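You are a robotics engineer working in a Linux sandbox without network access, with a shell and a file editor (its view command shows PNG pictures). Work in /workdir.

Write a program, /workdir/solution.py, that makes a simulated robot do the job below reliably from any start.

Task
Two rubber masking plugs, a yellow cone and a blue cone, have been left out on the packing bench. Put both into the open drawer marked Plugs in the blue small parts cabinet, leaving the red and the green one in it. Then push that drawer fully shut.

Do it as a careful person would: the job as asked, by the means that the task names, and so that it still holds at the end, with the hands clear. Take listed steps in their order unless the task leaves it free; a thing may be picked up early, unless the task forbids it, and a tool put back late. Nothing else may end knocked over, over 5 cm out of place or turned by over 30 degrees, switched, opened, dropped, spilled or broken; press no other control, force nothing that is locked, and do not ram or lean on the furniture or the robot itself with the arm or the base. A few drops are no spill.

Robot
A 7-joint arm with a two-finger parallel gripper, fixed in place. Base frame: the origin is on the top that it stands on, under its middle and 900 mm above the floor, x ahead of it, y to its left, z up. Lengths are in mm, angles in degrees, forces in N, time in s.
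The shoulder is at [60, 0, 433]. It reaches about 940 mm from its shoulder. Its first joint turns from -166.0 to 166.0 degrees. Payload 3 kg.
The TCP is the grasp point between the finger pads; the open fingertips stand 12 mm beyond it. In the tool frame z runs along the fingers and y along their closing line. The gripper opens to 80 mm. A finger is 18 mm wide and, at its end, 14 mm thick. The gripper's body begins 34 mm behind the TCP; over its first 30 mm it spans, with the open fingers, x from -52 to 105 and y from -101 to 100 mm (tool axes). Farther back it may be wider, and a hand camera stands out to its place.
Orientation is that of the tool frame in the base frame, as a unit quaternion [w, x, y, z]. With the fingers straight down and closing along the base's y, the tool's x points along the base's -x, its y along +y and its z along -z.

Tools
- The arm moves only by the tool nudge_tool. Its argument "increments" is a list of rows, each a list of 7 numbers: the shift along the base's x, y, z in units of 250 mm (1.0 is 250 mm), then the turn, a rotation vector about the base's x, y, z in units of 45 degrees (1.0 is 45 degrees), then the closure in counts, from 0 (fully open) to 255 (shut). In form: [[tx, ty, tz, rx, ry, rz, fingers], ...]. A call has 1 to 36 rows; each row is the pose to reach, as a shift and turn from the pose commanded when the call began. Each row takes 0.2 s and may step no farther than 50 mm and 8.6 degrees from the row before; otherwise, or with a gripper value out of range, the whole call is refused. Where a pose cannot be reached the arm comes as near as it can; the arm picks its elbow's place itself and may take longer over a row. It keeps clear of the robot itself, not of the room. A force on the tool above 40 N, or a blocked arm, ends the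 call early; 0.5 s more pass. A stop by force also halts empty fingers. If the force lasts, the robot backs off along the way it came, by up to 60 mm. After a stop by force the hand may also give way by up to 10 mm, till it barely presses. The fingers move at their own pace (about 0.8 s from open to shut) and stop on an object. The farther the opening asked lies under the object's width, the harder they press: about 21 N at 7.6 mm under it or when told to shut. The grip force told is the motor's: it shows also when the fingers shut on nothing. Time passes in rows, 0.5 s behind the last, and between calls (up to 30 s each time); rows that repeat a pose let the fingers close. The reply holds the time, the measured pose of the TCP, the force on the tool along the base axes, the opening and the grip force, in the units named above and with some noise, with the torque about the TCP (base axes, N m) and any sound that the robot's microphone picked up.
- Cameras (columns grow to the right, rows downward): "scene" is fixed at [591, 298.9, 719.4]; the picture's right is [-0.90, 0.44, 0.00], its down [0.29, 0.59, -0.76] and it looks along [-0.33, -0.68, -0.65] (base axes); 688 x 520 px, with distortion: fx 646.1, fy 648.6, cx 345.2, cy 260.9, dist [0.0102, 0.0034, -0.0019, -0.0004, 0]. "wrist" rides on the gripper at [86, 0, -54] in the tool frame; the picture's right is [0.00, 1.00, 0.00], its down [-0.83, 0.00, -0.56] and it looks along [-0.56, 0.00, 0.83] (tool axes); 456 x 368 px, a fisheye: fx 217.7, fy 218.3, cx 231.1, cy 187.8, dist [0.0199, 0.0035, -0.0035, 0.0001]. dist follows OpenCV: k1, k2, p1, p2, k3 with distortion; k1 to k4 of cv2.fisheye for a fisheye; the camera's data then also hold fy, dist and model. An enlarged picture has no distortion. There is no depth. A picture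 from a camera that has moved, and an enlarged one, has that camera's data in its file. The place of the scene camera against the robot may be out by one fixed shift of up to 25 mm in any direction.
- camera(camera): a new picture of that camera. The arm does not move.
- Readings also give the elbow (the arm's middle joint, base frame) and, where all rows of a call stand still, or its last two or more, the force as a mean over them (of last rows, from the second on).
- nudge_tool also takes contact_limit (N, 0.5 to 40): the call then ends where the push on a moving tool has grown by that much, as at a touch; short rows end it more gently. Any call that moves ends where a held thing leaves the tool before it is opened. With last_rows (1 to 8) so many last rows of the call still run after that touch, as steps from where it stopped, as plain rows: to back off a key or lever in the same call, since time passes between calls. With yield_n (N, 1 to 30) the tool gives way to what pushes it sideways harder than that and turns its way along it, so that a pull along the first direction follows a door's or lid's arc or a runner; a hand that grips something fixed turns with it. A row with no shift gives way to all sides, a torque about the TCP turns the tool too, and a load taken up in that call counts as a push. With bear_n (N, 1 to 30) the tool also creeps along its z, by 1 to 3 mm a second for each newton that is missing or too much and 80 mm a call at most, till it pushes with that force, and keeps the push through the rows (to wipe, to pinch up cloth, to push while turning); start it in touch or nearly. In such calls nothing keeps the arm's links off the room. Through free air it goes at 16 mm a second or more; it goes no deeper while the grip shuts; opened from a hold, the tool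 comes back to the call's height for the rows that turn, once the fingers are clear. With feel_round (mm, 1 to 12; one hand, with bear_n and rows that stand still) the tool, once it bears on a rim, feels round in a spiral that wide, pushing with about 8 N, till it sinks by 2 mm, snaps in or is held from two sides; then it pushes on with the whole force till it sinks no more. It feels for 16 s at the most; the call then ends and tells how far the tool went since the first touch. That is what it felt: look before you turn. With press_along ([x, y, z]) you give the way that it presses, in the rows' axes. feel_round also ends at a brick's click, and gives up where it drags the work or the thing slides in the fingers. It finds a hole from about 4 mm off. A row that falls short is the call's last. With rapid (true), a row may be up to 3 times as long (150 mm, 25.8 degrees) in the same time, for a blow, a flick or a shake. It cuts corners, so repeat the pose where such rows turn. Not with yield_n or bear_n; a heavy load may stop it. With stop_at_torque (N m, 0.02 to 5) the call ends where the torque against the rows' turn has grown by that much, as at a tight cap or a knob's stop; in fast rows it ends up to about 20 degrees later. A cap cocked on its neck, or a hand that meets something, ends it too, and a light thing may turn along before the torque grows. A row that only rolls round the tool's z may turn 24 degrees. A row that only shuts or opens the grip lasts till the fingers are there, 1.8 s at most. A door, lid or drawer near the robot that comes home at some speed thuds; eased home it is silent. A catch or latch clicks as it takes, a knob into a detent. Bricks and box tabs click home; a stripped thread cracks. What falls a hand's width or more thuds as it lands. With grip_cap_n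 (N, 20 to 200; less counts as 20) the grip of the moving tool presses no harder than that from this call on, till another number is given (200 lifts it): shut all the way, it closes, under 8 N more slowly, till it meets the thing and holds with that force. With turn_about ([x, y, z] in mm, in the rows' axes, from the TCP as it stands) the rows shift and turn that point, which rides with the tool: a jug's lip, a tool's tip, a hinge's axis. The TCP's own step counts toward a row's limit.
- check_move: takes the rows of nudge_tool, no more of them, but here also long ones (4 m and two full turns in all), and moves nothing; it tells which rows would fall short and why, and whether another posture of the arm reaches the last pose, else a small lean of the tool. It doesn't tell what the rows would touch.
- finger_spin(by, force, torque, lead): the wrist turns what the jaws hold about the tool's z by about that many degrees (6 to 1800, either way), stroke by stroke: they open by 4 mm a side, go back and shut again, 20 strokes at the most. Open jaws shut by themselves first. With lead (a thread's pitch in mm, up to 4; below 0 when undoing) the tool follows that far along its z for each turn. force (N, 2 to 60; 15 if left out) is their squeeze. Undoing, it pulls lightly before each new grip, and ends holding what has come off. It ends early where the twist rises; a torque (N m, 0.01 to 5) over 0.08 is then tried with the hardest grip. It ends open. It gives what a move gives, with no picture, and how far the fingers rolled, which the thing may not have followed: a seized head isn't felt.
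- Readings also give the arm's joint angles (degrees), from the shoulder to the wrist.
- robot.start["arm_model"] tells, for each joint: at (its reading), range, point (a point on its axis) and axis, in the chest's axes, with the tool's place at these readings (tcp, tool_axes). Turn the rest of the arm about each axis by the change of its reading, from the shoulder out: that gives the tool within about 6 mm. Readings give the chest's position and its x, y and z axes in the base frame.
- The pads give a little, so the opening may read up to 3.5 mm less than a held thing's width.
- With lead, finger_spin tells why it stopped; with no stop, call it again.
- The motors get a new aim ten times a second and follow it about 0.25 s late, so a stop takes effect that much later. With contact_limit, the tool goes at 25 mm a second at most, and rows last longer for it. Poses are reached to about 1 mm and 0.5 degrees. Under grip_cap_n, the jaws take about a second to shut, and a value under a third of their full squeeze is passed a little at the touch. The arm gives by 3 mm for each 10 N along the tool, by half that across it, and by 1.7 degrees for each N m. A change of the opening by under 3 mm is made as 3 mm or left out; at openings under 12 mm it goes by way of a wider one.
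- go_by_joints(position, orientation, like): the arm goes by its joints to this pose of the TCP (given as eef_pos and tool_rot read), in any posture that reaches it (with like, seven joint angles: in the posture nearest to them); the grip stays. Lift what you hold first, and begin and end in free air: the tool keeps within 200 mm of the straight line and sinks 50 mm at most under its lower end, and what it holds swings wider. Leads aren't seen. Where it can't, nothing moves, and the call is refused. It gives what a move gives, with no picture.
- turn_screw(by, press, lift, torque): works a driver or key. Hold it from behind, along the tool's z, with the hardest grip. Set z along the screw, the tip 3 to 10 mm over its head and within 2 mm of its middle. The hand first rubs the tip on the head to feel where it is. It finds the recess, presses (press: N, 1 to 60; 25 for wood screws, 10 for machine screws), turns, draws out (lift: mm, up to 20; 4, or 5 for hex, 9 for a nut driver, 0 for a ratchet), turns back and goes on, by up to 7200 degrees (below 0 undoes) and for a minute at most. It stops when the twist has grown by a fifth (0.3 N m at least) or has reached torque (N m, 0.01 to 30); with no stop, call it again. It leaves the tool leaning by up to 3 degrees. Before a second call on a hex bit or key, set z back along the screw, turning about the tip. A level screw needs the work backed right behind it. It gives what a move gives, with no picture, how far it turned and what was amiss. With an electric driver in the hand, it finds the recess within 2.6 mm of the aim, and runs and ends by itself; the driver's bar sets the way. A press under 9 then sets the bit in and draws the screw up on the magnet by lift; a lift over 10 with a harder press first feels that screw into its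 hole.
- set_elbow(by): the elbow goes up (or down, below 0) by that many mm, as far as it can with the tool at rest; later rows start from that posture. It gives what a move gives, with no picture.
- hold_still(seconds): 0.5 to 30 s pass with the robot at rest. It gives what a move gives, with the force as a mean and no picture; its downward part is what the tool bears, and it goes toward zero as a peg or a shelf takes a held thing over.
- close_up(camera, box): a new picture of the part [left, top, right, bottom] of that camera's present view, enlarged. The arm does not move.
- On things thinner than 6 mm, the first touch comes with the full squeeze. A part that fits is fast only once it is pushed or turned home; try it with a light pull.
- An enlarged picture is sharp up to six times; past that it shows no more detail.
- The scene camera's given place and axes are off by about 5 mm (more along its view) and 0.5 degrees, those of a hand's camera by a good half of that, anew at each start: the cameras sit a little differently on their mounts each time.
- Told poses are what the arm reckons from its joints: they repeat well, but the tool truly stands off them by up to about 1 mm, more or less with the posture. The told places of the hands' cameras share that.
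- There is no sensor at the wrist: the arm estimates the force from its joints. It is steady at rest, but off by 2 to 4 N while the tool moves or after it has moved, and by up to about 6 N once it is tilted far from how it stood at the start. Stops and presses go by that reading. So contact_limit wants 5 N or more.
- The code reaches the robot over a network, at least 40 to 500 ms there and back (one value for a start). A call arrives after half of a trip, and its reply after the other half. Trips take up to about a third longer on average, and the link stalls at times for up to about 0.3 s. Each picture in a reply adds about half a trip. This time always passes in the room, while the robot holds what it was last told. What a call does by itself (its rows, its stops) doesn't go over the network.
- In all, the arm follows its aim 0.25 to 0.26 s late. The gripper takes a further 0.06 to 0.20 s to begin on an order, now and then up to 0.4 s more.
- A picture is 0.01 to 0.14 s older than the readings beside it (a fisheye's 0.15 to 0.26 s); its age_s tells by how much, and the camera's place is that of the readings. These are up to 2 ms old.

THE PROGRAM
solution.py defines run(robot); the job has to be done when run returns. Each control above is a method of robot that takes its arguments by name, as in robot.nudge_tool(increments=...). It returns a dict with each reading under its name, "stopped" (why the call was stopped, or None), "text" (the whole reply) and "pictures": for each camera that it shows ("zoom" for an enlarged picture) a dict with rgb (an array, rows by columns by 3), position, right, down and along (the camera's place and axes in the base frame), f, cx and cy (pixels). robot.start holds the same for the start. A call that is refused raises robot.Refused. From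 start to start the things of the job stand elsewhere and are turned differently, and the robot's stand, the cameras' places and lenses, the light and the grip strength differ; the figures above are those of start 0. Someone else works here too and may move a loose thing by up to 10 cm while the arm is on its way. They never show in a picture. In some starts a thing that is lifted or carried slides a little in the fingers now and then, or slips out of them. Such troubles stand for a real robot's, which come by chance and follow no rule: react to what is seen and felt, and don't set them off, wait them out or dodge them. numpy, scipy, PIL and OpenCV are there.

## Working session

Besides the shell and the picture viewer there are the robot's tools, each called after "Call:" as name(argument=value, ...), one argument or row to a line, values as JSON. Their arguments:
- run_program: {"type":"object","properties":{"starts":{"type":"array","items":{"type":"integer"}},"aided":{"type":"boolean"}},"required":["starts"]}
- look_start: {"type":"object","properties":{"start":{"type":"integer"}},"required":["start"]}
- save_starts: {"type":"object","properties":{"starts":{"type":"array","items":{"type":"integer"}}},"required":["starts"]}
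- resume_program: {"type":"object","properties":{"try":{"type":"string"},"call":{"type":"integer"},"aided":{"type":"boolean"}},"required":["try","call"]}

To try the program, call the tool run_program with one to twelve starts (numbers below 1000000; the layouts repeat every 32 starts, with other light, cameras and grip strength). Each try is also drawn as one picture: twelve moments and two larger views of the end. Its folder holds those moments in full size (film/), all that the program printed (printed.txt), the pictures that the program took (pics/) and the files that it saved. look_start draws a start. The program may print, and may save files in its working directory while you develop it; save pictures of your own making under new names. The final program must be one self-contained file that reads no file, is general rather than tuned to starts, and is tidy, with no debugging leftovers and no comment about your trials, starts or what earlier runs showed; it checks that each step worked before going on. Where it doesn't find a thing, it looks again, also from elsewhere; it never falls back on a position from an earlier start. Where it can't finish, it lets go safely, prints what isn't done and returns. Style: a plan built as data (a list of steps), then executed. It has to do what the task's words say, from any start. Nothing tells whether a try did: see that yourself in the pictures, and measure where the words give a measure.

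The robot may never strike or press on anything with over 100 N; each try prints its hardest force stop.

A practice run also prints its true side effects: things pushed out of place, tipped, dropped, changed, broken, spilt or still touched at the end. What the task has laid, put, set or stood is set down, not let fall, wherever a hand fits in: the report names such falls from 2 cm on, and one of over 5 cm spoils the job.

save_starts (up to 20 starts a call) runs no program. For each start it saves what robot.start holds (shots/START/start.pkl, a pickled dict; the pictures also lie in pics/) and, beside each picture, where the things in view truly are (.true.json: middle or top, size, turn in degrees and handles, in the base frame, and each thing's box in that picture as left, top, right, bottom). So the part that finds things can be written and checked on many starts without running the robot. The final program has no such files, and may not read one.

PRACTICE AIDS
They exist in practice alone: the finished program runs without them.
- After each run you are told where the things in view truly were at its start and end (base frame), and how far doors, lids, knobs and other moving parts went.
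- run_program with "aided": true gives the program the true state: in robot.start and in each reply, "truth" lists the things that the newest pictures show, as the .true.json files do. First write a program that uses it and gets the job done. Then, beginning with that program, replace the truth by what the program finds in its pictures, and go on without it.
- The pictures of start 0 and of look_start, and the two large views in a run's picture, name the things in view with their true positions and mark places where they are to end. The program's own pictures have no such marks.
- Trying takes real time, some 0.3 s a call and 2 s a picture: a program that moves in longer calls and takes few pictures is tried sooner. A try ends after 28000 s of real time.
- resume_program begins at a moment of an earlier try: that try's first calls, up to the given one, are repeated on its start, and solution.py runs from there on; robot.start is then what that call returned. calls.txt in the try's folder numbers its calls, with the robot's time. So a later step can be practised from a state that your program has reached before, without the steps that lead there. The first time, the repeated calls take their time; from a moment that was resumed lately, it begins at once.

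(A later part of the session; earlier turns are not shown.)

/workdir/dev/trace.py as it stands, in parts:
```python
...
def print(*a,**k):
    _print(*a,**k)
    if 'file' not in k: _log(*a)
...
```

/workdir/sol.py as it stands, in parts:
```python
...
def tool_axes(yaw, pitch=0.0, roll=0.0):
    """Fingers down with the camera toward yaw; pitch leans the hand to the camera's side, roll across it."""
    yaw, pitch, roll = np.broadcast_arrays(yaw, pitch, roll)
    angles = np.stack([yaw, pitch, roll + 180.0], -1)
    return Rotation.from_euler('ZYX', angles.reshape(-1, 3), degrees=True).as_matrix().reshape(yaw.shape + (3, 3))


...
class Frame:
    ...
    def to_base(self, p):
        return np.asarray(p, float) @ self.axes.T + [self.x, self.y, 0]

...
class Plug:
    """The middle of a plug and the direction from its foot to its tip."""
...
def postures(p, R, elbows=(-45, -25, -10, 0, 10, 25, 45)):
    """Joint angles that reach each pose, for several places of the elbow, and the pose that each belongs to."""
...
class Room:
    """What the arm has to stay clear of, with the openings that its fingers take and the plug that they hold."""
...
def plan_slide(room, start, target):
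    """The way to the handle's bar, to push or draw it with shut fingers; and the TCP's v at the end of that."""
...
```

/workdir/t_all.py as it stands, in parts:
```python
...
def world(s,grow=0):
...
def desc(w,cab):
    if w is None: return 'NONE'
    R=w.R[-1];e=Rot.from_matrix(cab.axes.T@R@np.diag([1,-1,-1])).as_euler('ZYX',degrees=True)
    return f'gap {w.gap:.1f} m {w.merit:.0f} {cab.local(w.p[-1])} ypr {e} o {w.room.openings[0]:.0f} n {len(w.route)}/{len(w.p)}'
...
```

Call:
run_program(
  starts=[5,0],
)

```text
start 5: the program ran to its end; ended at 109 s after 50 calls; force stops 0; side effects: none; picture: runs/012_start5/film.png
truly, at the start (base frame, mm): masking cone middle [319.0, 145.0, 13.0], turned 160.0 degrees; parts plugs top [536.0, 189.0, 21.0], turned -135.0 degrees; masking cone middle [354.0, 305.0, 13.0], turned 47.0 degrees; plugs parts drawer middle [512.0, 213.0, 40.0], slid to 130.0 (shut 0.0, open 152.0); size six parts drawer middle [489.0, 6.0, 298.0], slid to 0.0 (shut 0.0, open 152.0); size five parts drawer middle [604.0, 121.0, 298.0], slid to 0.0 (shut 0.0, open 152.0); pins parts drawer middle [489.0, 6.0, 212.0], slid to 0.0 (shut 0.0, open 152.0); size eight parts drawer middle [374.0, -109.0, 298.0], slid to 0.0 (shut 0.0, open 152.0); rivets parts drawer middle [604.0, 121.0, 212.0], slid to 0.0 (shut 0.0, open 152.0); springs parts drawer middle [374.0, -109.0, 212.0], slid to 0.0 (shut 0.0, open 152.0); ties parts drawer middle [489.0, 6.0, 126.0], slid to 0.0 (shut 0.0, open 152.0); clips parts drawer middle [604.0, 121.0, 126.0], slid to 0.0 (shut 0.0, open 152.0); tips parts drawer middle [374.0, -109.0, 126.0], slid to 0.0 (shut 0.0, open 152.0); spray nozzle middle [371.0, -106.0, 128.0], turned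 -147.0 degrees; size four parts drawer middle [719.0, 236.0, 298.0], slid to 0.0 (shut 0.0, open 152.0); spray nozzle middle [427.0, -164.0, 128.0], turned -131.0 degrees
truly, at the end (base frame, mm): masking cone middle [502.0, 247.0, 34.0], turned 55.0 degrees; parts plugs top [536.0, 189.0, 21.0], turned -135.0 degrees; masking cone middle [471.0, 224.0, 34.0], turned 177.0 degrees; plugs parts drawer middle [512.0, 213.0, 40.0], slid to 130.0 (shut 0.0, open 152.0); masking cone middle [509.0, 220.0, 34.0], turned -135.0 degrees; packing paper wad middle [352.0, 401.0, 21.0]; masking cone middle [564.0, 160.0, 34.0], turned -138.0 degrees; rivets parts drawer middle [604.0, 121.0, 212.0], slid to 0.0 (shut 0.0, open 152.0); clips parts drawer middle [604.0, 121.0, 126.0], slid to 0.0 (shut 0.0, open 152.0); size five parts drawer middle [604.0, 121.0, 298.0], slid to 0.0 (shut 0.0, open 152.0); circlips parts drawer middle [719.0, 236.0, 212.0], slid to 0.0 (shut 0.0, open 152.0); lamps parts drawer middle [719.0, 236.0, 126.0], slid to 0.0 (shut 0.0, open 152.0); pins parts drawer middle [489.0, 6.0, 212.0], slid to 0.0 (shut 0.0, open 152.0); ties parts drawer middle [489.0, 6.0, 126.0], slid to 0.0 (shut 0.0, open 152.0); sample box middle [182.0, 284.0, 22.0], turned -145.0 degrees; size four parts drawer middle [719.0, 236.0, 298.0], slid to 0.0 (shut 0.0, open 152.0)
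truly, parts that move: plugs parts drawer slides from 0 (shut) to 152 (open) mm: 130 at the start, 130 to 130 on the way, 130 at the end; size six parts drawer slides from 0 (shut) to 152 (open) mm: 0 at the start, 0 to 0 on the way, 0 at the end; size five parts drawer slides from 0 (shut) to 152 (open) mm: 0 at the start, 0 to 0 on the way, 0 at the end; pins parts drawer slides from 0 (shut) to 152 (open) mm: 0 at the start, 0 to 0 on the way, 0 at the end; size eight parts drawer slides from 0 (shut) to 152 (open) mm: 0 at the start, 0 to 0 on the way, 0 at the end; rivets parts drawer slides from 0 (shut) to 152 (open) mm: 0 at the start, 0 to 0 on the way, 0 at the end; springs parts drawer slides from 0 (shut) to 152 (open) mm: 0 at the start, 0 to 0 on the way, 0 at the end; ties parts drawer slides from 0 (shut) to 152 (open) mm: 0 at the start, 0 to 0 on the way, 0 at the end
done: find the cabinet and the plugs
done: put the blue plug into the drawer
done: put the yellow plug into the drawer
  setback: there is no way to the drawer's handle
  setback: there is no way to the drawer's handle
  setback: there is no way to the drawer's handle
  setback: there is no way to the drawer's handle
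  setback: there is no way to the drawer's handle
  setback: there is no way to the drawer's handle
  setback: there is no way to the drawer's handle
  setback: there is no way to the drawer's handle
  setback: there is no way to the drawer's handle
  setback: there is no way to the drawer's handle
  setback: there is no way to the drawer's handle
  setback: there is no way to the drawer's handle
  setback: there is no way to the drawer's handle
  setback: there is no way to the drawer's handle
not done (there is no way to the drawer's handle): push the drawer shut

start 0: the program ran to its end; ended at 135 s after 66 calls; force stops 0; side effects: none; picture: runs/012_start0/film.png
truly, at the start (base frame, mm): masking cone middle [159.0, -74.0, 13.0], turned -170.0 degrees; parts plugs top [513.0, -245.0, 21.0], turned 180.0 degrees; masking cone middle [365.0, -154.0, 13.0], turned 130.0 degrees; plugs parts drawer middle [513.0, -211.0, 40.0], slid to 130.0 (shut 0.0, open 152.0); size six parts drawer middle [350.0, -341.0, 298.0], slid to 0.0 (shut 0.0, open 152.0); size eight parts drawer middle [187.0, -341.0, 298.0], slid to 0.0 (shut 0.0, open 152.0); pins parts drawer middle [350.0, -341.0, 212.0], slid to 0.0 (shut 0.0, open 152.0); springs parts drawer middle [187.0, -341.0, 212.0], slid to 0.0 (shut 0.0, open 152.0); size five parts drawer middle [513.0, -341.0, 298.0], slid to 0.0 (shut 0.0, open 152.0); rivets parts drawer middle [513.0, -341.0, 212.0], slid to 0.0 (shut 0.0, open 152.0); ties parts drawer middle [350.0, -341.0, 126.0], slid to 0.0 (shut 0.0, open 152.0); size ten parts drawer middle [24.0, -341.0, 298.0], slid to 0.0 (shut 0.0, open 152.0); tips parts drawer middle [187.0, -341.0, 126.0], slid to 0.0 (shut 0.0,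 open 152.0); spray nozzle middle [188.0, -337.0, 128.0], turned 168.0 degrees; seals parts drawer middle [24.0, -341.0, 212.0], slid to 0.0 (shut 0.0, open 152.0); clips parts drawer middle [513.0, -341.0, 126.0], slid to 0.0 (shut 0.0, open 152.0)
truly, at the end (base frame, mm): masking cone middle [530.0, -172.0, 34.0], turned 134.0 degrees; parts plugs top [513.0, -245.0, 21.0], turned 180.0 degrees; masking cone middle [492.0, -175.0, 34.0], turned -82.0 degrees; plugs parts drawer middle [513.0, -211.0, 40.0], slid to 130.3 (shut 0.0, open 152.0); masking cone middle [516.0, -204.0, 34.0], turned -180.0 degrees; packing paper wad middle [532.0, 35.0, 21.0]; masking cone middle [512.0, -285.0, 34.0], turned 177.0 degrees; rivets parts drawer middle [513.0, -341.0, 212.0], slid to 0.0 (shut 0.0, open 152.0); clips parts drawer middle [513.0, -341.0, 126.0], slid to 0.0 (shut 0.0, open 152.0); size five parts drawer middle [513.0, -341.0, 298.0], slid to 0.0 (shut 0.0, open 152.0); circlips parts drawer middle [676.0, -341.0, 212.0], slid to 0.0 (shut 0.0, open 152.0); lamps parts drawer middle [676.0, -341.0, 126.0], slid to 0.0 (shut 0.0, open 152.0); pins parts drawer middle [350.0, -341.0, 212.0], slid to 0.0 (shut 0.0, open 152.0); ties parts drawer middle [350.0, -341.0, 126.0], slid to 0.0 (shut 0.0, open 152.0); size four parts drawer middle [676.0, -341.0, 298.0], slid to 0.0 (shut 0.0, open 152.0); size six parts drawer middle [350.0, -341.0, 298.0], slid to 0.0 (shut 0.0, open 152.0)
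truly, parts that move: plugs parts drawer slides from 0 (shut) to 152 (open) mm: 130 at the start, 129.8 to 130.3 on the way, 130.3 at the end; size six parts drawer slides from 0 (shut) to 152 (open) mm: 0 at the start, 0 to 0 on the way, 0 at the end; size eight parts drawer slides from 0 (shut) to 152 (open) mm: 0 at the start, 0 to 0 on the way, 0 at the end; pins parts drawer slides from 0 (shut) to 152 (open) mm: 0 at the start, 0 to 0 on the way, 0 at the end; springs parts drawer slides from 0 (shut) to 152 (open) mm: 0 at the start, 0 to 0 on the way, 0 at the end; size five parts drawer slides from 0 (shut) to 152 (open) mm: 0 at the start, 0 to 0 on the way, 0 at the end; rivets parts drawer slides from 0 (shut) to 152 (open) mm: 0 at the start, 0 to 0 on the way, 0 at the end; ties parts drawer slides from 0 (shut) to 152 (open) mm: 0 at the start, 0 to 0 on the way, 0 at the end
done: find the cabinet and the plugs
done: put the blue plug into the drawer
done: put the yellow plug into the drawer
  setback: there is no way to the drawer's handle
  setback: there is no way to the drawer's handle
  setback: there is no way to the drawer's handle
  setback: there is no way to the drawer's handle
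  setback: there is no way to the drawer's handle
  setback: there is no way to the drawer's handle
  setback: there is no way to the drawer's handle
  setback: there is no way to the drawer's handle
  setback: there is no way to the drawer's handle
  setback: there is no way to the drawer's handle
  setback: there is no way to the drawer's handle
  setback: there is no way to the drawer's handle
  setback: there is no way to the drawer's handle
  setback: there is no way to the drawer's handle
not done (there is no way to the drawer's handle): push the drawer shut
```

```bash
cd /workdir && cut -c1-200 runs/012_start0/log.txt | grep -v "setback\|plan_slide"; python - <<'E'
from t_all import *
from lib import *
s=0;cab,cl,pl=world(s)
q=S.postures(cab.to_base([[0,210,230]]),S.tool_axes([cab.yaw+180.]),(0,))[0][0]
for plugs in ((),(S.Plug(cab.to_base([17,100,34]),S.UP),)):
    w,v=S.plan_slide(S.Room(cab,cl,plugs,(0.,)),q,0);print(desc(w,cab))
E
```

```text
 1 nudge [ 305.7 -367.4  480.5] w 80.0 F [-1.5, -1.6, -0.6] [-53 -20  -3 133  -1  68 -55]  
spot_cabinet (array([ 505.6, -268.4,  359.5,  130. ]), 190)
spot_cabinet (array([ 515.7, -272. ,    0. ,  130. ]), 165)
fit_cabinet (array([ 514.3, -273.5,    0.2,  130.6]), array([-2.9,  1.3, -4.8,  0.1, -0. , -0.1]), np.float64(0.7))
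measure_slide 130.5
find_clutter [[221, 18, 78, 113, 91, 44], [535, 33, 41, 57, 93, 35], [818, -12, 0, 270, 192, 89]]
  see y[-354.2  199.    13. ]x1 b[-148.2  118.9   13. ]x1 r[ 2.4 69.  34. ]x1
  see y[-353.6  199.8   13. ]x2 b[-148.7  119.5   13. ]x2 r[ 2.5 68.9 34. ]x2
  see y[-353.2  199.7   13. ]x3 b[-147.9  119.7   13. ]x3 r[ 2.5 68.9 34. ]x2
  see y[-353.2  199.8   13. ]x4 b[-148.3  120.    13. ]x4 r[ 2.6 69.2 34. ]x3
  see y[-353.1  200.    13. ]x4 b[-148.4  120.3   13. ]x4 r[ 2.7 69.2 34. ]x4
done: find the cabinet and the plugs
plan_grasp gap 12.2 m 11 [-148.4  120.3   21. ] ypr [-53.  -0.   0.] o 38 n 1/7 q [ -24.   21.    0.  163.    1.   -4. -153.] 0s
 14 nudge [-148.1  135.4  102.1] w 38.2 F [-1.8, -0.3, 2.2] [ -25   21    1  163    2   -4 -154]  
  see y[-353.1  200.    13. ]x4 b[-148.5  121.    13. ]x4 r[ 2.7 69.2 34. ]x4
 16 nudge [-148.4  130.7   60.9] w 38.2 F [-4.1, -1.5, 2.3] [ -26   31    1  159    1   -9 -154]  
  see y[-353.1  200.    13. ]x4 b[-148.4  121.4   13. ]x4 r[ 2.7 69.2 34. ]x4
 18 nudge [-148.8  120.4   21.2] w 38.2 F [-3.6, -1.8, 0.5] [ -26   40   -1  154    0  -14 -154]  
 19 nudge [-148.9  120.3   21.2] w 17.3 F [-3.7, -1.8, 0.3] [ -26   40   -1  154    0  -14 -154]  
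 20 nudge [-148.4  136.   101.5] w 17.3 F [-1.9, -2.1, -0.4] [ -24   21    0  163   -1   -5 -151]  
plan_stowing gap 4.2 m 6 [-16.3  98.   42.2] ypr [90.  0. -0.] o 23 n 2/12 q [ 29.  30. -41. 139.  49.  26.  35.] 0s
 23 nudge [-16.1  98.4  75.2] w 16.6 F [-2.3, -1.8, 0.5] [ 15  40 -28 132  59  20  26]  
 24 nudge [-16.8  97.6  45. ] w 16.6 F [-3.5, -0.8, 2.2] [ 11  44 -23 129  63  18  22] stopped in row 4: the force on the tool changed by as much as was asked; the commanded pos 
 25 nudge [-16.8  97.6  44.9] w 22.7 F [-3.1, -0.9, 1.5] [ 11  44 -23 129  63  18  22]  
 26 nudge [-16.  117.  147.2] w 22.7 F [-1.1, -1.5, -0.3] [ 26  28 -38 140  46  24  37]  
 29 nudge [  0.4 160.1 169.9] w 79.7 F [-3.3, -1.9, 0.4] [-14  18   0 141 -49  25 -58]  
  see y[-353.4  199.8   13. ]x4 r[ 2.9 69.2 34. ]x4 b[-16.6  98.9  34. ]x1
done: put the blue plug into the drawer
plan_grasp gap 9.7 m -0 [-348.8  196.4   23.2] ypr [170. -37. -18.] o 38 n 2/9 q [-72.  22.  33. 166. -22.  38.   2.] 2s
 33 nudge [-305.2  203.   106.8] w 38.2 F [-0.7, -2.5, -1.4] [-69  21  31 166 -20  38   1]  
  see y[-354.2  201.4   13. ]x4 r[ 2.9 69.2 34. ]x4 b[-16.6  98.9  34. ]x1
 35 nudge [-327.6  192.    63.2] w 38.2 F [-1.7, -1.2, 0.1] [-62  31  17 163 -32  31   5]  
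  see y[-353.9  201.7   13. ]x4 r[ 2.9 69.2 34. ]x4 b[-16.6  98.9  34. ]x1
 37 nudge [-348.8  196.3   23.2] w 38.2 F [-1.7, -0.8, 1.7] [-61  41   8 160 -38  23   5]  
 38 nudge [-348.8  196.3   23.4] w 16.8 F [-1.7, -0.9, 3.3] [-61  41   8 160 -38  24   5]  
 39 nudge [-305.   202.5  106.7] w 16.8 F [-1.1, -0.4, -1.7] [-68  21  30 166 -20  38   0]  
plan_relay gap 32.2 m 13 [-193.7  208.3   24. ] ypr [165. -37.  -0.] o 23 n 1/7 q [-33.  22.  16. 151. -10.  44.   8.] 1s
 41 nudge [-193.8  208.1   23.9] w 16.8 F [-1.5, -2.6, 0.7] [-29  39  10 144 -15  35  10]  
 42 nudge [-193.8  208.1   24. ] w 22.7 F [-1.5, -2.7, 0.7] [-29  39  10 144 -15  35  10]  
 43 nudge [-193.8  208.3  108.4] w 22.7 F [-2.2, -2.3, 0.2] [-31  22  14 152  -9  44   7]  
plan_grasp gap 11.6 m 11 [-199.   209.6   21.1] ypr [158. -15.  -0.] o 38 n 1/7 q [-36.  17.  15. 165. -18.  13.  19.] 0s
 45 nudge [-194.1  209.8  103.8] w 37.8 F [-1.3, -0.1, -1.4] [-34  17  14 166 -16  13  18]  
  see r[ 2.9 69.2 34. ]x4 b[-16.6  98.9  34. ]x1 y[-199.5  209.4   13. ]x1
 47 nudge [-193.9  209.6   61. ] w 37.8 F [-1.8, 0.3, -0.2] [-26  28   5 162 -21   6  21]  
  see r[ 2.9 69.2 34. ]x4 b[-16.6  98.9  34. ]x1 y[-199.5  209.5   13. ]x2
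 49 nudge [-198.9  209.5   21.6] w 37.8 F [-2.4, -1.0, 1.8] [-22  37   0 158 -21   0  22]  
 50 nudge [-198.9  209.5   21.6] w 17.3 F [-2.5, -1.0, 1.8] [-22  37   0 158 -21   0  22]  
 51 nudge [-193.9  209.5  103.6] w 17.3 F [-3.2, -1.2, -0.3] [-35  17  14 166 -16  13  17]  
plan_stowing gap 4.5 m 9 [16.3 98.  44.9] ypr [90.  0. -0.] o 23 n 2/11 q [-18.  25.   0. 137.  -0.  19.  72.] 0s
 54 nudge [16.3 98.5 68.8] w 16.2 F [-1.8, -2.7, 1.6] [-20  37   0 131   0  12  70]  
 55 nudge [16.2 97.3 49.1] w 16.2 F [-1.0, -1.1, 2.6] [-20  40   0 130   0  10  69] stopped in row 3: the force on the tool changed by as much as was asked; the commanded pos 
 56 nudge [ 16.3 118.3 142. ] w 16.2 F [-4.5, -2.8, -0.3] [-18  25   0 137   1  19  70]  
plan_stowing gap 3.1 m 15 [ 16.9 104.   44.9] ypr [90.  0. -0.] o 22 n 1/11 q [-18.  25.   0. 137.  -0.  19.  72.] 0s
 58 nudge [ 17.3 104.   60.2] w 16.2 F [-3.5, -2.3, -1.2] [-20  38   0 131   0  10  70]  
 59 nudge [ 16.8 103.7  48.5] w 16.3 F [-1.9, -1.9, -1.6] [-20  40   0 130   0  10  70] stopped in row 3: the force on the tool changed by as much as was asked; the commanded pos 
 60 nudge [ 16.  104.1  48.5] w 22.2 F [-1.9, -2.1, -2.5] [-20  40   0 130   0  10  70]  
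 61 nudge [ 17.4 117.7 141.9] w 22.2 F [-0.7, -1.3, -0.8] [-18  25  -1 137   1  19  71]  
 65 nudge [ -0.1 160.2 170.3] w 80.0 F [-1.7, -0.8, -0.6] [-15  18   1 141 -50  25 -57]  
  see r[ 2.9 69.3 34. ]x4 b[-21.9  99.2  34. ]x2 y[ 18.1 103.7  34. ]x1
done: put the yellow plug into the drawer
not done (there is no way to the drawer's handle): push the drawer shut
real 204s
gap 6.5 m 9 [ -0. 186.  49.] ypr [-60. -52.   0.] o 0 n 1/6
gap 6.7 m 4 [-12. 185.  49.] ypr [-75. -52.  -0.] o 0 n 1/6
```

```bash
cd /workdir; ls; cat build.sh; wc -l src/*.py; cat src/10_head.py src/20_arm.py
```

```text
arm.py
build.sh
dev
exp_head.py
fitdims.py
lib.py
mont.py
nul.py
pics
runs
shots
sol.py
solution.py
src
start0
summ.py
summ2.py
t_all.py
t_col.py
t_grasp.py
t_grasp2.py
t_perc.py
t_plan.py
t_spot.py
v
#!/bin/bash
cd /workdir; cat src/*.py > sol.py
[ "$1" = dev ] && cat sol.py dev/trace.py > solution.py
[ "$1" = final ] && cp sol.py solution.py
true
  112 src/10_head.py
  203 src/20_arm.py
  120 src/30_plan.py
  103 src/40_robot.py
   97 src/50_view.py
  140 src/60_cabinet.py
  127 src/70_things.py
  122 src/80_moves.py
  279 src/90_job.py
 1303 total
"""Put the yellow and the blue masking plug into the open Plugs drawer and shut it.

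Lengths are in mm, angles in degrees. The cabinet frame has its origin on the bench under the middle of the
Plugs drawer, in the plane of the shut fronts: u runs along the fronts, v out of them, z up.
"""
from dataclasses import dataclass, replace
from functools import cached_property

import cv2
import numpy as np
from scipy.ndimage import map_coordinates
from scipy.optimize import least_squares
from scipy.sparse.csgraph import dijkstra
from scipy.spatial.transform import Rotation

# Shapes of the cabinet and of the plugs.
COLUMN, ROW, CABINET_TOP, CABINET_DEPTH = 163.0, 86.0, 362.0, 200.0
PANEL_HALF, PANEL_FOOT, PANEL_TOP, PANEL_THICK = 80.0, 14.0, 92.0, 4.0
WALL_IN, WALL_OUT, WALL_TOP = 54.5, 58.5, 72.0
DRAWER_FLOOR, DRAWER_LENGTH, DRAWER_TRAVEL = 21.0, 185.0, 152.0
BAR_OUT, BAR_Z, BAR_HALF, BAR_RADIUS = 32.0, 39.0, 35.0, 5.0
PLUG_HEIGHT, PLUG_FOOT, PLUG_TIP = 26.0, 11.0, 8.0
UP = np.array([0.0, 0.0, 1.0])


class Unfinished(Exception):
    """A part of the job cannot be done."""


class Setback(Exception):
    """An attempt went wrong; the step can be tried again."""


def unit(v):
    v = np.asarray(v, float)
    return v / np.maximum(np.linalg.norm(v, axis=-1, keepdims=True), 1e-9)


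def heading(degrees):
    a = np.radians(degrees)
    return np.stack([np.cos(a), np.sin(a), np.zeros_like(a)], -1)


def tool_axes(yaw, pitch=0.0, roll=0.0):
    """Fingers down with the camera toward yaw; pitch leans the hand to the camera's side, roll across it."""
    yaw, pitch, roll = np.broadcast_arrays(yaw, pitch, roll)
    angles = np.stack([yaw, pitch, roll + 180.0], -1)
    return Rotation.from_euler('ZYX', angles.reshape(-1, 3), degrees=True).as_matrix().reshape(yaw.shape + (3, 3))


def grid(*axes):
    return np.stack(np.meshgrid(*axes, indexing='ij'), -1).reshape(-1, len(axes)).astype(float)


@dataclass(frozen=True)
class Frame:
    """A place on the bench and a turn about the vertical."""
    x: float
    y: float
    yaw: float

    @cached_property
    def axes(self):
        return np.array([heading(self.yaw), heading(self.yaw + 90), UP]).T

    def to_base(self, p):
        return np.asarray(p, float) @ self.axes.T + [self.x, self.y, 0]

    def local(self, p):
        return (np.asarray(p, float) - [self.x, self.y, 0]) @ self.axes


@dataclass(frozen=True)
class Cabinet(Frame):
    slide: float

    def holds(self, p):
        u, v, _ = self.local(p)
        return abs(u) < WALL_IN and self.slide - DRAWER_LENGTH < v < self.slide - PANEL_THICK


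@dataclass(frozen=True)
class Block(Frame):
    """The box round a thing that is not part of the job."""
    length: float
    width: float
    top: float

    @property
    def box(self):
        return (-self.length / 2, -self.width / 2, -50), (self.length / 2, self.width / 2, self.top)


@dataclass(frozen=True)
class Plug:
    """The middle of a plug and the direction from its foot to its tip."""
    centre: np.ndarray
    axis: np.ndarray

    @property
    def lying(self):
        return abs(self.axis[2]) < 0.7

    def rims(self):
        a = unit(np.cross(self.axis, [0.6, 0.64, 0.48]))
        ring = heading(np.arange(0, 360, 15))[:, :2] @ np.array([a, np.cross(self.axis, a)])
        half = self.axis * PLUG_HEIGHT / 2
        return self.centre + np.vstack([ring * PLUG_FOOT - half, ring * PLUG_TIP + half])

    def balls(self):
        return np.array([[*(self.centre + self.axis * t), r] for t, r in ((-5, 11.0), (0, 10.0), (6, 9.5))])


# ---------------------------------------------------------------- the arm and what it can run into

LINKS = [(0, 333, 0), (0, 0, -90), (0, 316, 90), (82.5, 0, 90), (-82.5, 384, -90), (0, 0, 90), (88, 0, 90)]
JOINT_SIGN = np.array([1, 1, 1, -1, 1, -1, 1.0])
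JOINT_ZERO = np.array([0, 0, 0, 0, 0, 180, 45.0])
JOINT_LOW = np.array([-155, -90, -120, 30, -140, -22, -195.0])
JOINT_HIGH = np.array([155, 90, 120, 168, 140, 120, 106.0])
MOUNT = np.array([60.0, 0.0, 100.0])
PLATE = ((-206, -136, 69), (146, 216, 101))
TOOL = np.array([[-.70711, -.70711, 0, 0], [.70711, -.70711, 0, 0], [0, 0, 1, 207], [0, 0, 0, 1]])
LINK_BALLS = {
    2: [(0, 0, 30, 58), (0, 0, 75, 55), (0, -120, 0, 58), (0, -170, 0, 58)],
    3: [(0, 0, -60, 55), (0, 0, -100, 60), (82, 58, 0, 54), (82, 20, 0, 55)],
    4: [(0, 0, 20, 55), (0, 0, 58, 54), (-82, 95, 0, 58), (-82, 60, 0, 55)],
    5: [(0, 0, -220, 58), (0, 45, -180, 45), (0, 75, -140, 32), (0, 85, -100, 30), (0, 92, -60, 32),
        (0, 50, 0, 52), (0, 82, 0, 48)],
    6: [(0, 0, 9, 50), (45, 0, 0, 48), (88, 35, 0, 46), (88, 0, 0, 46), (88, -25, 0, 46), (88, 50, 0, 38)],
}
UPPER_ARM, FOREARM = slice(0, 4), slice(12, None)
ARM_RESERVE = 6.0


def hand_balls():
    """Balls (x, y, z, radius) that fill the hand, its camera and the last link, in the tool frame."""
    lens = grid([-11, 11], [-11, 11], [-11, 11]) @ Rotation.from_euler('y', -34, degrees=True).as_matrix().T
    return np.vstack([
        grid([0], np.linspace(-81, 81, 13), [-54, -74, -93], [20]),
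        grid([-14.5, 14.5], np.linspace(-96, 96, 19), [-39], [5]),
        grid([-14, 14], [-96, 96], [-51, -63, -75, -87], [5]),
        grid([0], [55, 72, 88], [-112], [14]),
        grid([-48], [-12, 0, 12], [-51, -65, -80], [4]),
        grid([-39], [0], [-58, -73], [13]),
        np.c_[lens + [93, 0, -69], np.full(8, 3.0)],
        [(93, 0, -69, 15), (70, 0, -79, 8), (55, 0, -85, 8), (40, 0, -90, 8), (0, 0, -105, 33), (0, 0, -140, 46)],
        grid([-12, 12], [-55, -76], [-130], [20]),
        np.c_[heading(np.arange(0, 360, 30))[:, :2] * 35, np.full(12, -117.0), np.full(12, 10.0)],
    ])


HAND_BALLS = hand_balls()
FINGER_BALLS = np.vstack([grid([-6.5, 6.5], [2.5, 11.5], [9.5, 3, -3], [2.5]), grid([0], [7], [5], [7]),
                          grid([-5, 5], [14], [-10], [5]), grid([-5, 5], [17.5], [-17], [5]),
                          grid([-5, 5], [19.5], [-24, -30], [5.5])])


def finger_balls(*openings):
    one = np.vstack([FINGER_BALLS + [0, opening / 2, 0, 0] for opening in openings])
    return np.vstack([one, one * [1, -1, 1, 1]])


def link_frames(q):
    """Frames of the seven links and of the tool, for joint readings of shape (n, 7)."""
    t = np.radians(np.atleast_2d(q) * JOINT_SIGN + JOINT_ZERO)
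    frame = np.eye(4)
    frame[:3, 3] = MOUNT
    frames = []
    for (a, d, twist), c, s in zip(LINKS, np.cos(t).T, np.sin(t).T):
        ca, sa = np.cos(np.radians(twist)), np.sin(np.radians(twist))
        step = np.zeros((len(t), 4, 4))
        step[:, 0, 0], step[:, 0, 1], step[:, 0, 3], step[:, 3, 3] = c, -s, a, 1
        step[:, 1, 0], step[:, 1, 1], step[:, 1, 2], step[:, 1, 3] = s * ca, c * ca, -sa, -d * sa
        step[:, 2, 0], step[:, 2, 1], step[:, 2, 2], step[:, 2, 3] = s * sa, c * sa, ca, d * ca
        frame = frame @ step
        frames.append(frame)
    return np.stack(frames + [frame @ TOOL], 1)


def tool_pose(q):
    tool = link_frames(q)[:, 7]
    return tool[:, :3, 3], tool[:, :3, :3]


def solve_joints(q, p, R, rounds, keep_third=False):
    """Least joint motion from q to the poses p, R. Returns the joints and whether they reach in range."""
    q = np.array(q, float)
    for left in range(rounds, -1, -1):
        frames = link_frames(q)
        tool = frames[:, 7]
        turn = Rotation.from_matrix(R @ tool[:, :3, :3].transpose(0, 2, 1)).as_rotvec()
        error = np.c_[(p - tool[:, :3, 3]) / 400, turn]
        if not left:
            break
        axis = frames[:, :7, :3, 2] * JOINT_SIGN[:, None]
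        jacobian = np.concatenate([np.cross(axis, tool[:, None, :3, 3] - frames[:, :7, :3, 3]) / 400, axis], 2)
        if keep_third:
            jacobian[:, 2] = 0
        gram = jacobian.transpose(0, 2, 1) @ jacobian + 1e-4 * np.eye(6)
        step = np.degrees(jacobian @ np.linalg.solve(gram, error[..., None]))[..., 0]
        q += step / np.maximum(1, np.abs(step).max(1, keepdims=True) / 25)
    if keep_third:
        q[:, 6] = (q[:, 6] + 225) % 360 - 225
    return q, (np.abs(error).max(1) < 2e-3) & (joint_room(q) > 0)


def joint_room(q):
    return np.minimum(q - JOINT_LOW, JOINT_HIGH - q).min(-1)


def postures(p, R, elbows=(-45, -25, -10, 0, 10, 25, 45)):
    """Joint angles that reach each pose, for several places of the elbow, and the pose that each belongs to."""
    pose, third = grid(np.arange(len(p)), elbows).T
    pose = pose.astype(int)
    wrist = p[pose] - 207 * R[pose, :, 2] - MOUNT
    bearing = np.degrees(np.arctan2(wrist[:, 1], wrist[:, 0]))
    q = np.tile([0, 20, 0, 140, 0, 35, 0.0], (len(pose), 1))
    q[:, 0], q[:, 2] = bearing - third, third
    q[:, 6] = (bearing - np.degrees(np.arctan2(-R[pose, 0, 1], R[pose, 1, 1])) + 225) % 360 - 225
    q, ok = solve_joints(q, p[pose], R[pose], 22, keep_third=True)
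    return q[ok], pose[ok]


def box_distance(points, low, high):
    low, high = np.asarray(low, np.float32), np.asarray(high, np.float32)
    x, y, z = (np.abs(points[..., k] - (low[k] + high[k]) / 2) - (high[k] - low[k]) / 2 for k in range(3))
    inside = np.minimum(np.maximum(np.maximum(x, y), z), 0)
    return np.sqrt(np.maximum(x, 0) ** 2 + np.maximum(y, 0) ** 2 + np.maximum(z, 0) ** 2) + inside


def post_distance(points, x, y, radius, top):
    side = np.hypot(points[..., 0] - x, points[..., 1] - y) - radius
    above = points[..., 2] - top
    return np.hypot(np.maximum(side, 0), np.maximum(above, 0)) + np.minimum(np.maximum(side, above), 0)


def stand_distance(points):
    """Distance to the robot's own plate, pedestal, mast and column."""
    return np.minimum.reduce([
        box_distance(points, *PLATE), box_distance(points, (-95, -95, 100), (80, 95, 190)),
        post_distance(points, 0, 0, 105, 70), post_distance(points, -165, 175, 30, 1500),
        post_distance(points, 60, 0, 72, 240), post_distance(points, 60, 0, 66, 400)])


def drawer_boxes(slide):
    """Panel, walls and floor of the open drawer."""
    back, inner = slide - DRAWER_LENGTH, slide - PANEL_THICK
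    return [((-PANEL_HALF, inner, PANEL_FOOT), (PANEL_HALF, slide, PANEL_TOP)),
            ((-WALL_OUT, inner - 4, 16), (WALL_OUT, inner, WALL_TOP)),
            ((-WALL_OUT, back, 16), (-WALL_IN, inner, WALL_TOP)), ((WALL_IN, back, 16), (WALL_OUT, inner, WALL_TOP))]


def handle_boxes(slide):
    low, high, end = BAR_Z - BAR_RADIUS, BAR_Z + BAR_RADIUS, BAR_HALF + BAR_RADIUS
    bar = slide + BAR_OUT
    return [((-end + 4, bar - BAR_RADIUS, low), (end - 4, bar + BAR_RADIUS, high)),
            ((-end, slide, low), (BAR_RADIUS - BAR_HALF, bar, high)),
            ((BAR_HALF - BAR_RADIUS, slide, low), (end, bar, high))]


@dataclass(frozen=True)
class Room:
    """What the arm has to stay clear of, with the openings that its fingers take and the plug that they hold."""
    cabinet: Cabinet
    clutter: tuple = ()
    plugs: tuple = ()
    openings: tuple = (80.0,)
    load: Plug = None
    handle: bool = True

    def distance(self, points):
        points = np.asarray(points, np.float32)
        slide = self.cabinet.slide
        local = self.cabinet.local(points).astype(np.float32)
        boxes = [((-900, -CABINET_DEPTH, 0), (900, 0, CABINET_TOP)), ((-900, -900, 0), (900, -CABINET_DEPTH, 2000))]
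        boxes += drawer_boxes(slide) + (handle_boxes(slide) if self.handle else [])
        parts = [box_distance(local, *box) for box in boxes]
        column = np.round(local[..., 0] / COLUMN)
        row = np.clip(np.round((local[..., 2] - BAR_Z) / ROW), column == 0, 3)
        nearest = local - np.stack([column * COLUMN, 0 * row, row * ROW + BAR_Z], -1)
        parts.append(box_distance(nearest, (-BAR_HALF, 0, 0), (BAR_HALF, BAR_OUT, 0)) - BAR_RADIUS)
        parts += [box_distance(np.float32(block.local(points)), *block.box) for block in self.clutter]
        for plug in self.plugs:
            parts += [np.linalg.norm(points - np.float32(b[:3]), axis=-1) - b[3] for b in plug.balls()]
        return np.minimum.reduce(parts)

    def hand_clearance(self, p, R):
        """Gap round the hand at each pose. Fingers and load may come closer, above all to the bench."""
        groups = [HAND_BALLS, finger_balls(*self.openings)] + ([self.load.balls()] if self.load else [])
        balls = np.vstack(groups)
        part = np.repeat(np.arange(len(groups)), [len(group) for group in groups])
        gaps = [np.zeros(0)]
        for k in range(0, len(p), 400):
            points = np.float32(p[k:k + 400, None] + balls[:, :3] @ R[k:k + 400].transpose(0, 2, 1))
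            gap = np.minimum(self.distance(points) + 3 * (part > 0), stand_distance(points) - 2) - balls[:, 3]
            bench = (points[..., 2] - balls[:, 3]) * np.where(part == 1, 8, 1) + 99 * (part == 2)
            gaps.append(np.minimum(gap, bench).min(1))
        return np.concatenate(gaps)

    def arm_clearance(self, q):
        """Gap round the links for each posture, less a reserve for the elbow's drift."""
        frames = link_frames(q)
        radii = np.concatenate([np.array(b)[:, 3] for b in LINK_BALLS.values()])
        points = np.concatenate([frames[:, k - 1, None, :3, 3] + np.array(b)[:, :3] @ frames[:, k - 1, :3, :3].mT
                                 for k, b in LINK_BALLS.items()], 1)
        outer = (np.minimum(self.distance(points), points[..., 2]) - radii).min(1)
        wrist, wrist_radii = points[:, FOREARM], radii[FOREARM]
        stand = (stand_distance(wrist) - wrist_radii).min(1)
        apart = np.linalg.norm(wrist[:, 3:, None] - points[:, None, UPPER_ARM], axis=-1)
        own = (apart - wrist_radii[3:, None] - radii[UPPER_ARM]).min((1, 2))
        return np.minimum.reduce([outer, stand, own]) - ARM_RESERVE

    def clearance(self, q):
        return np.minimum(self.arm_clearance(q), self.hand_clearance(*tool_pose(q)))
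```

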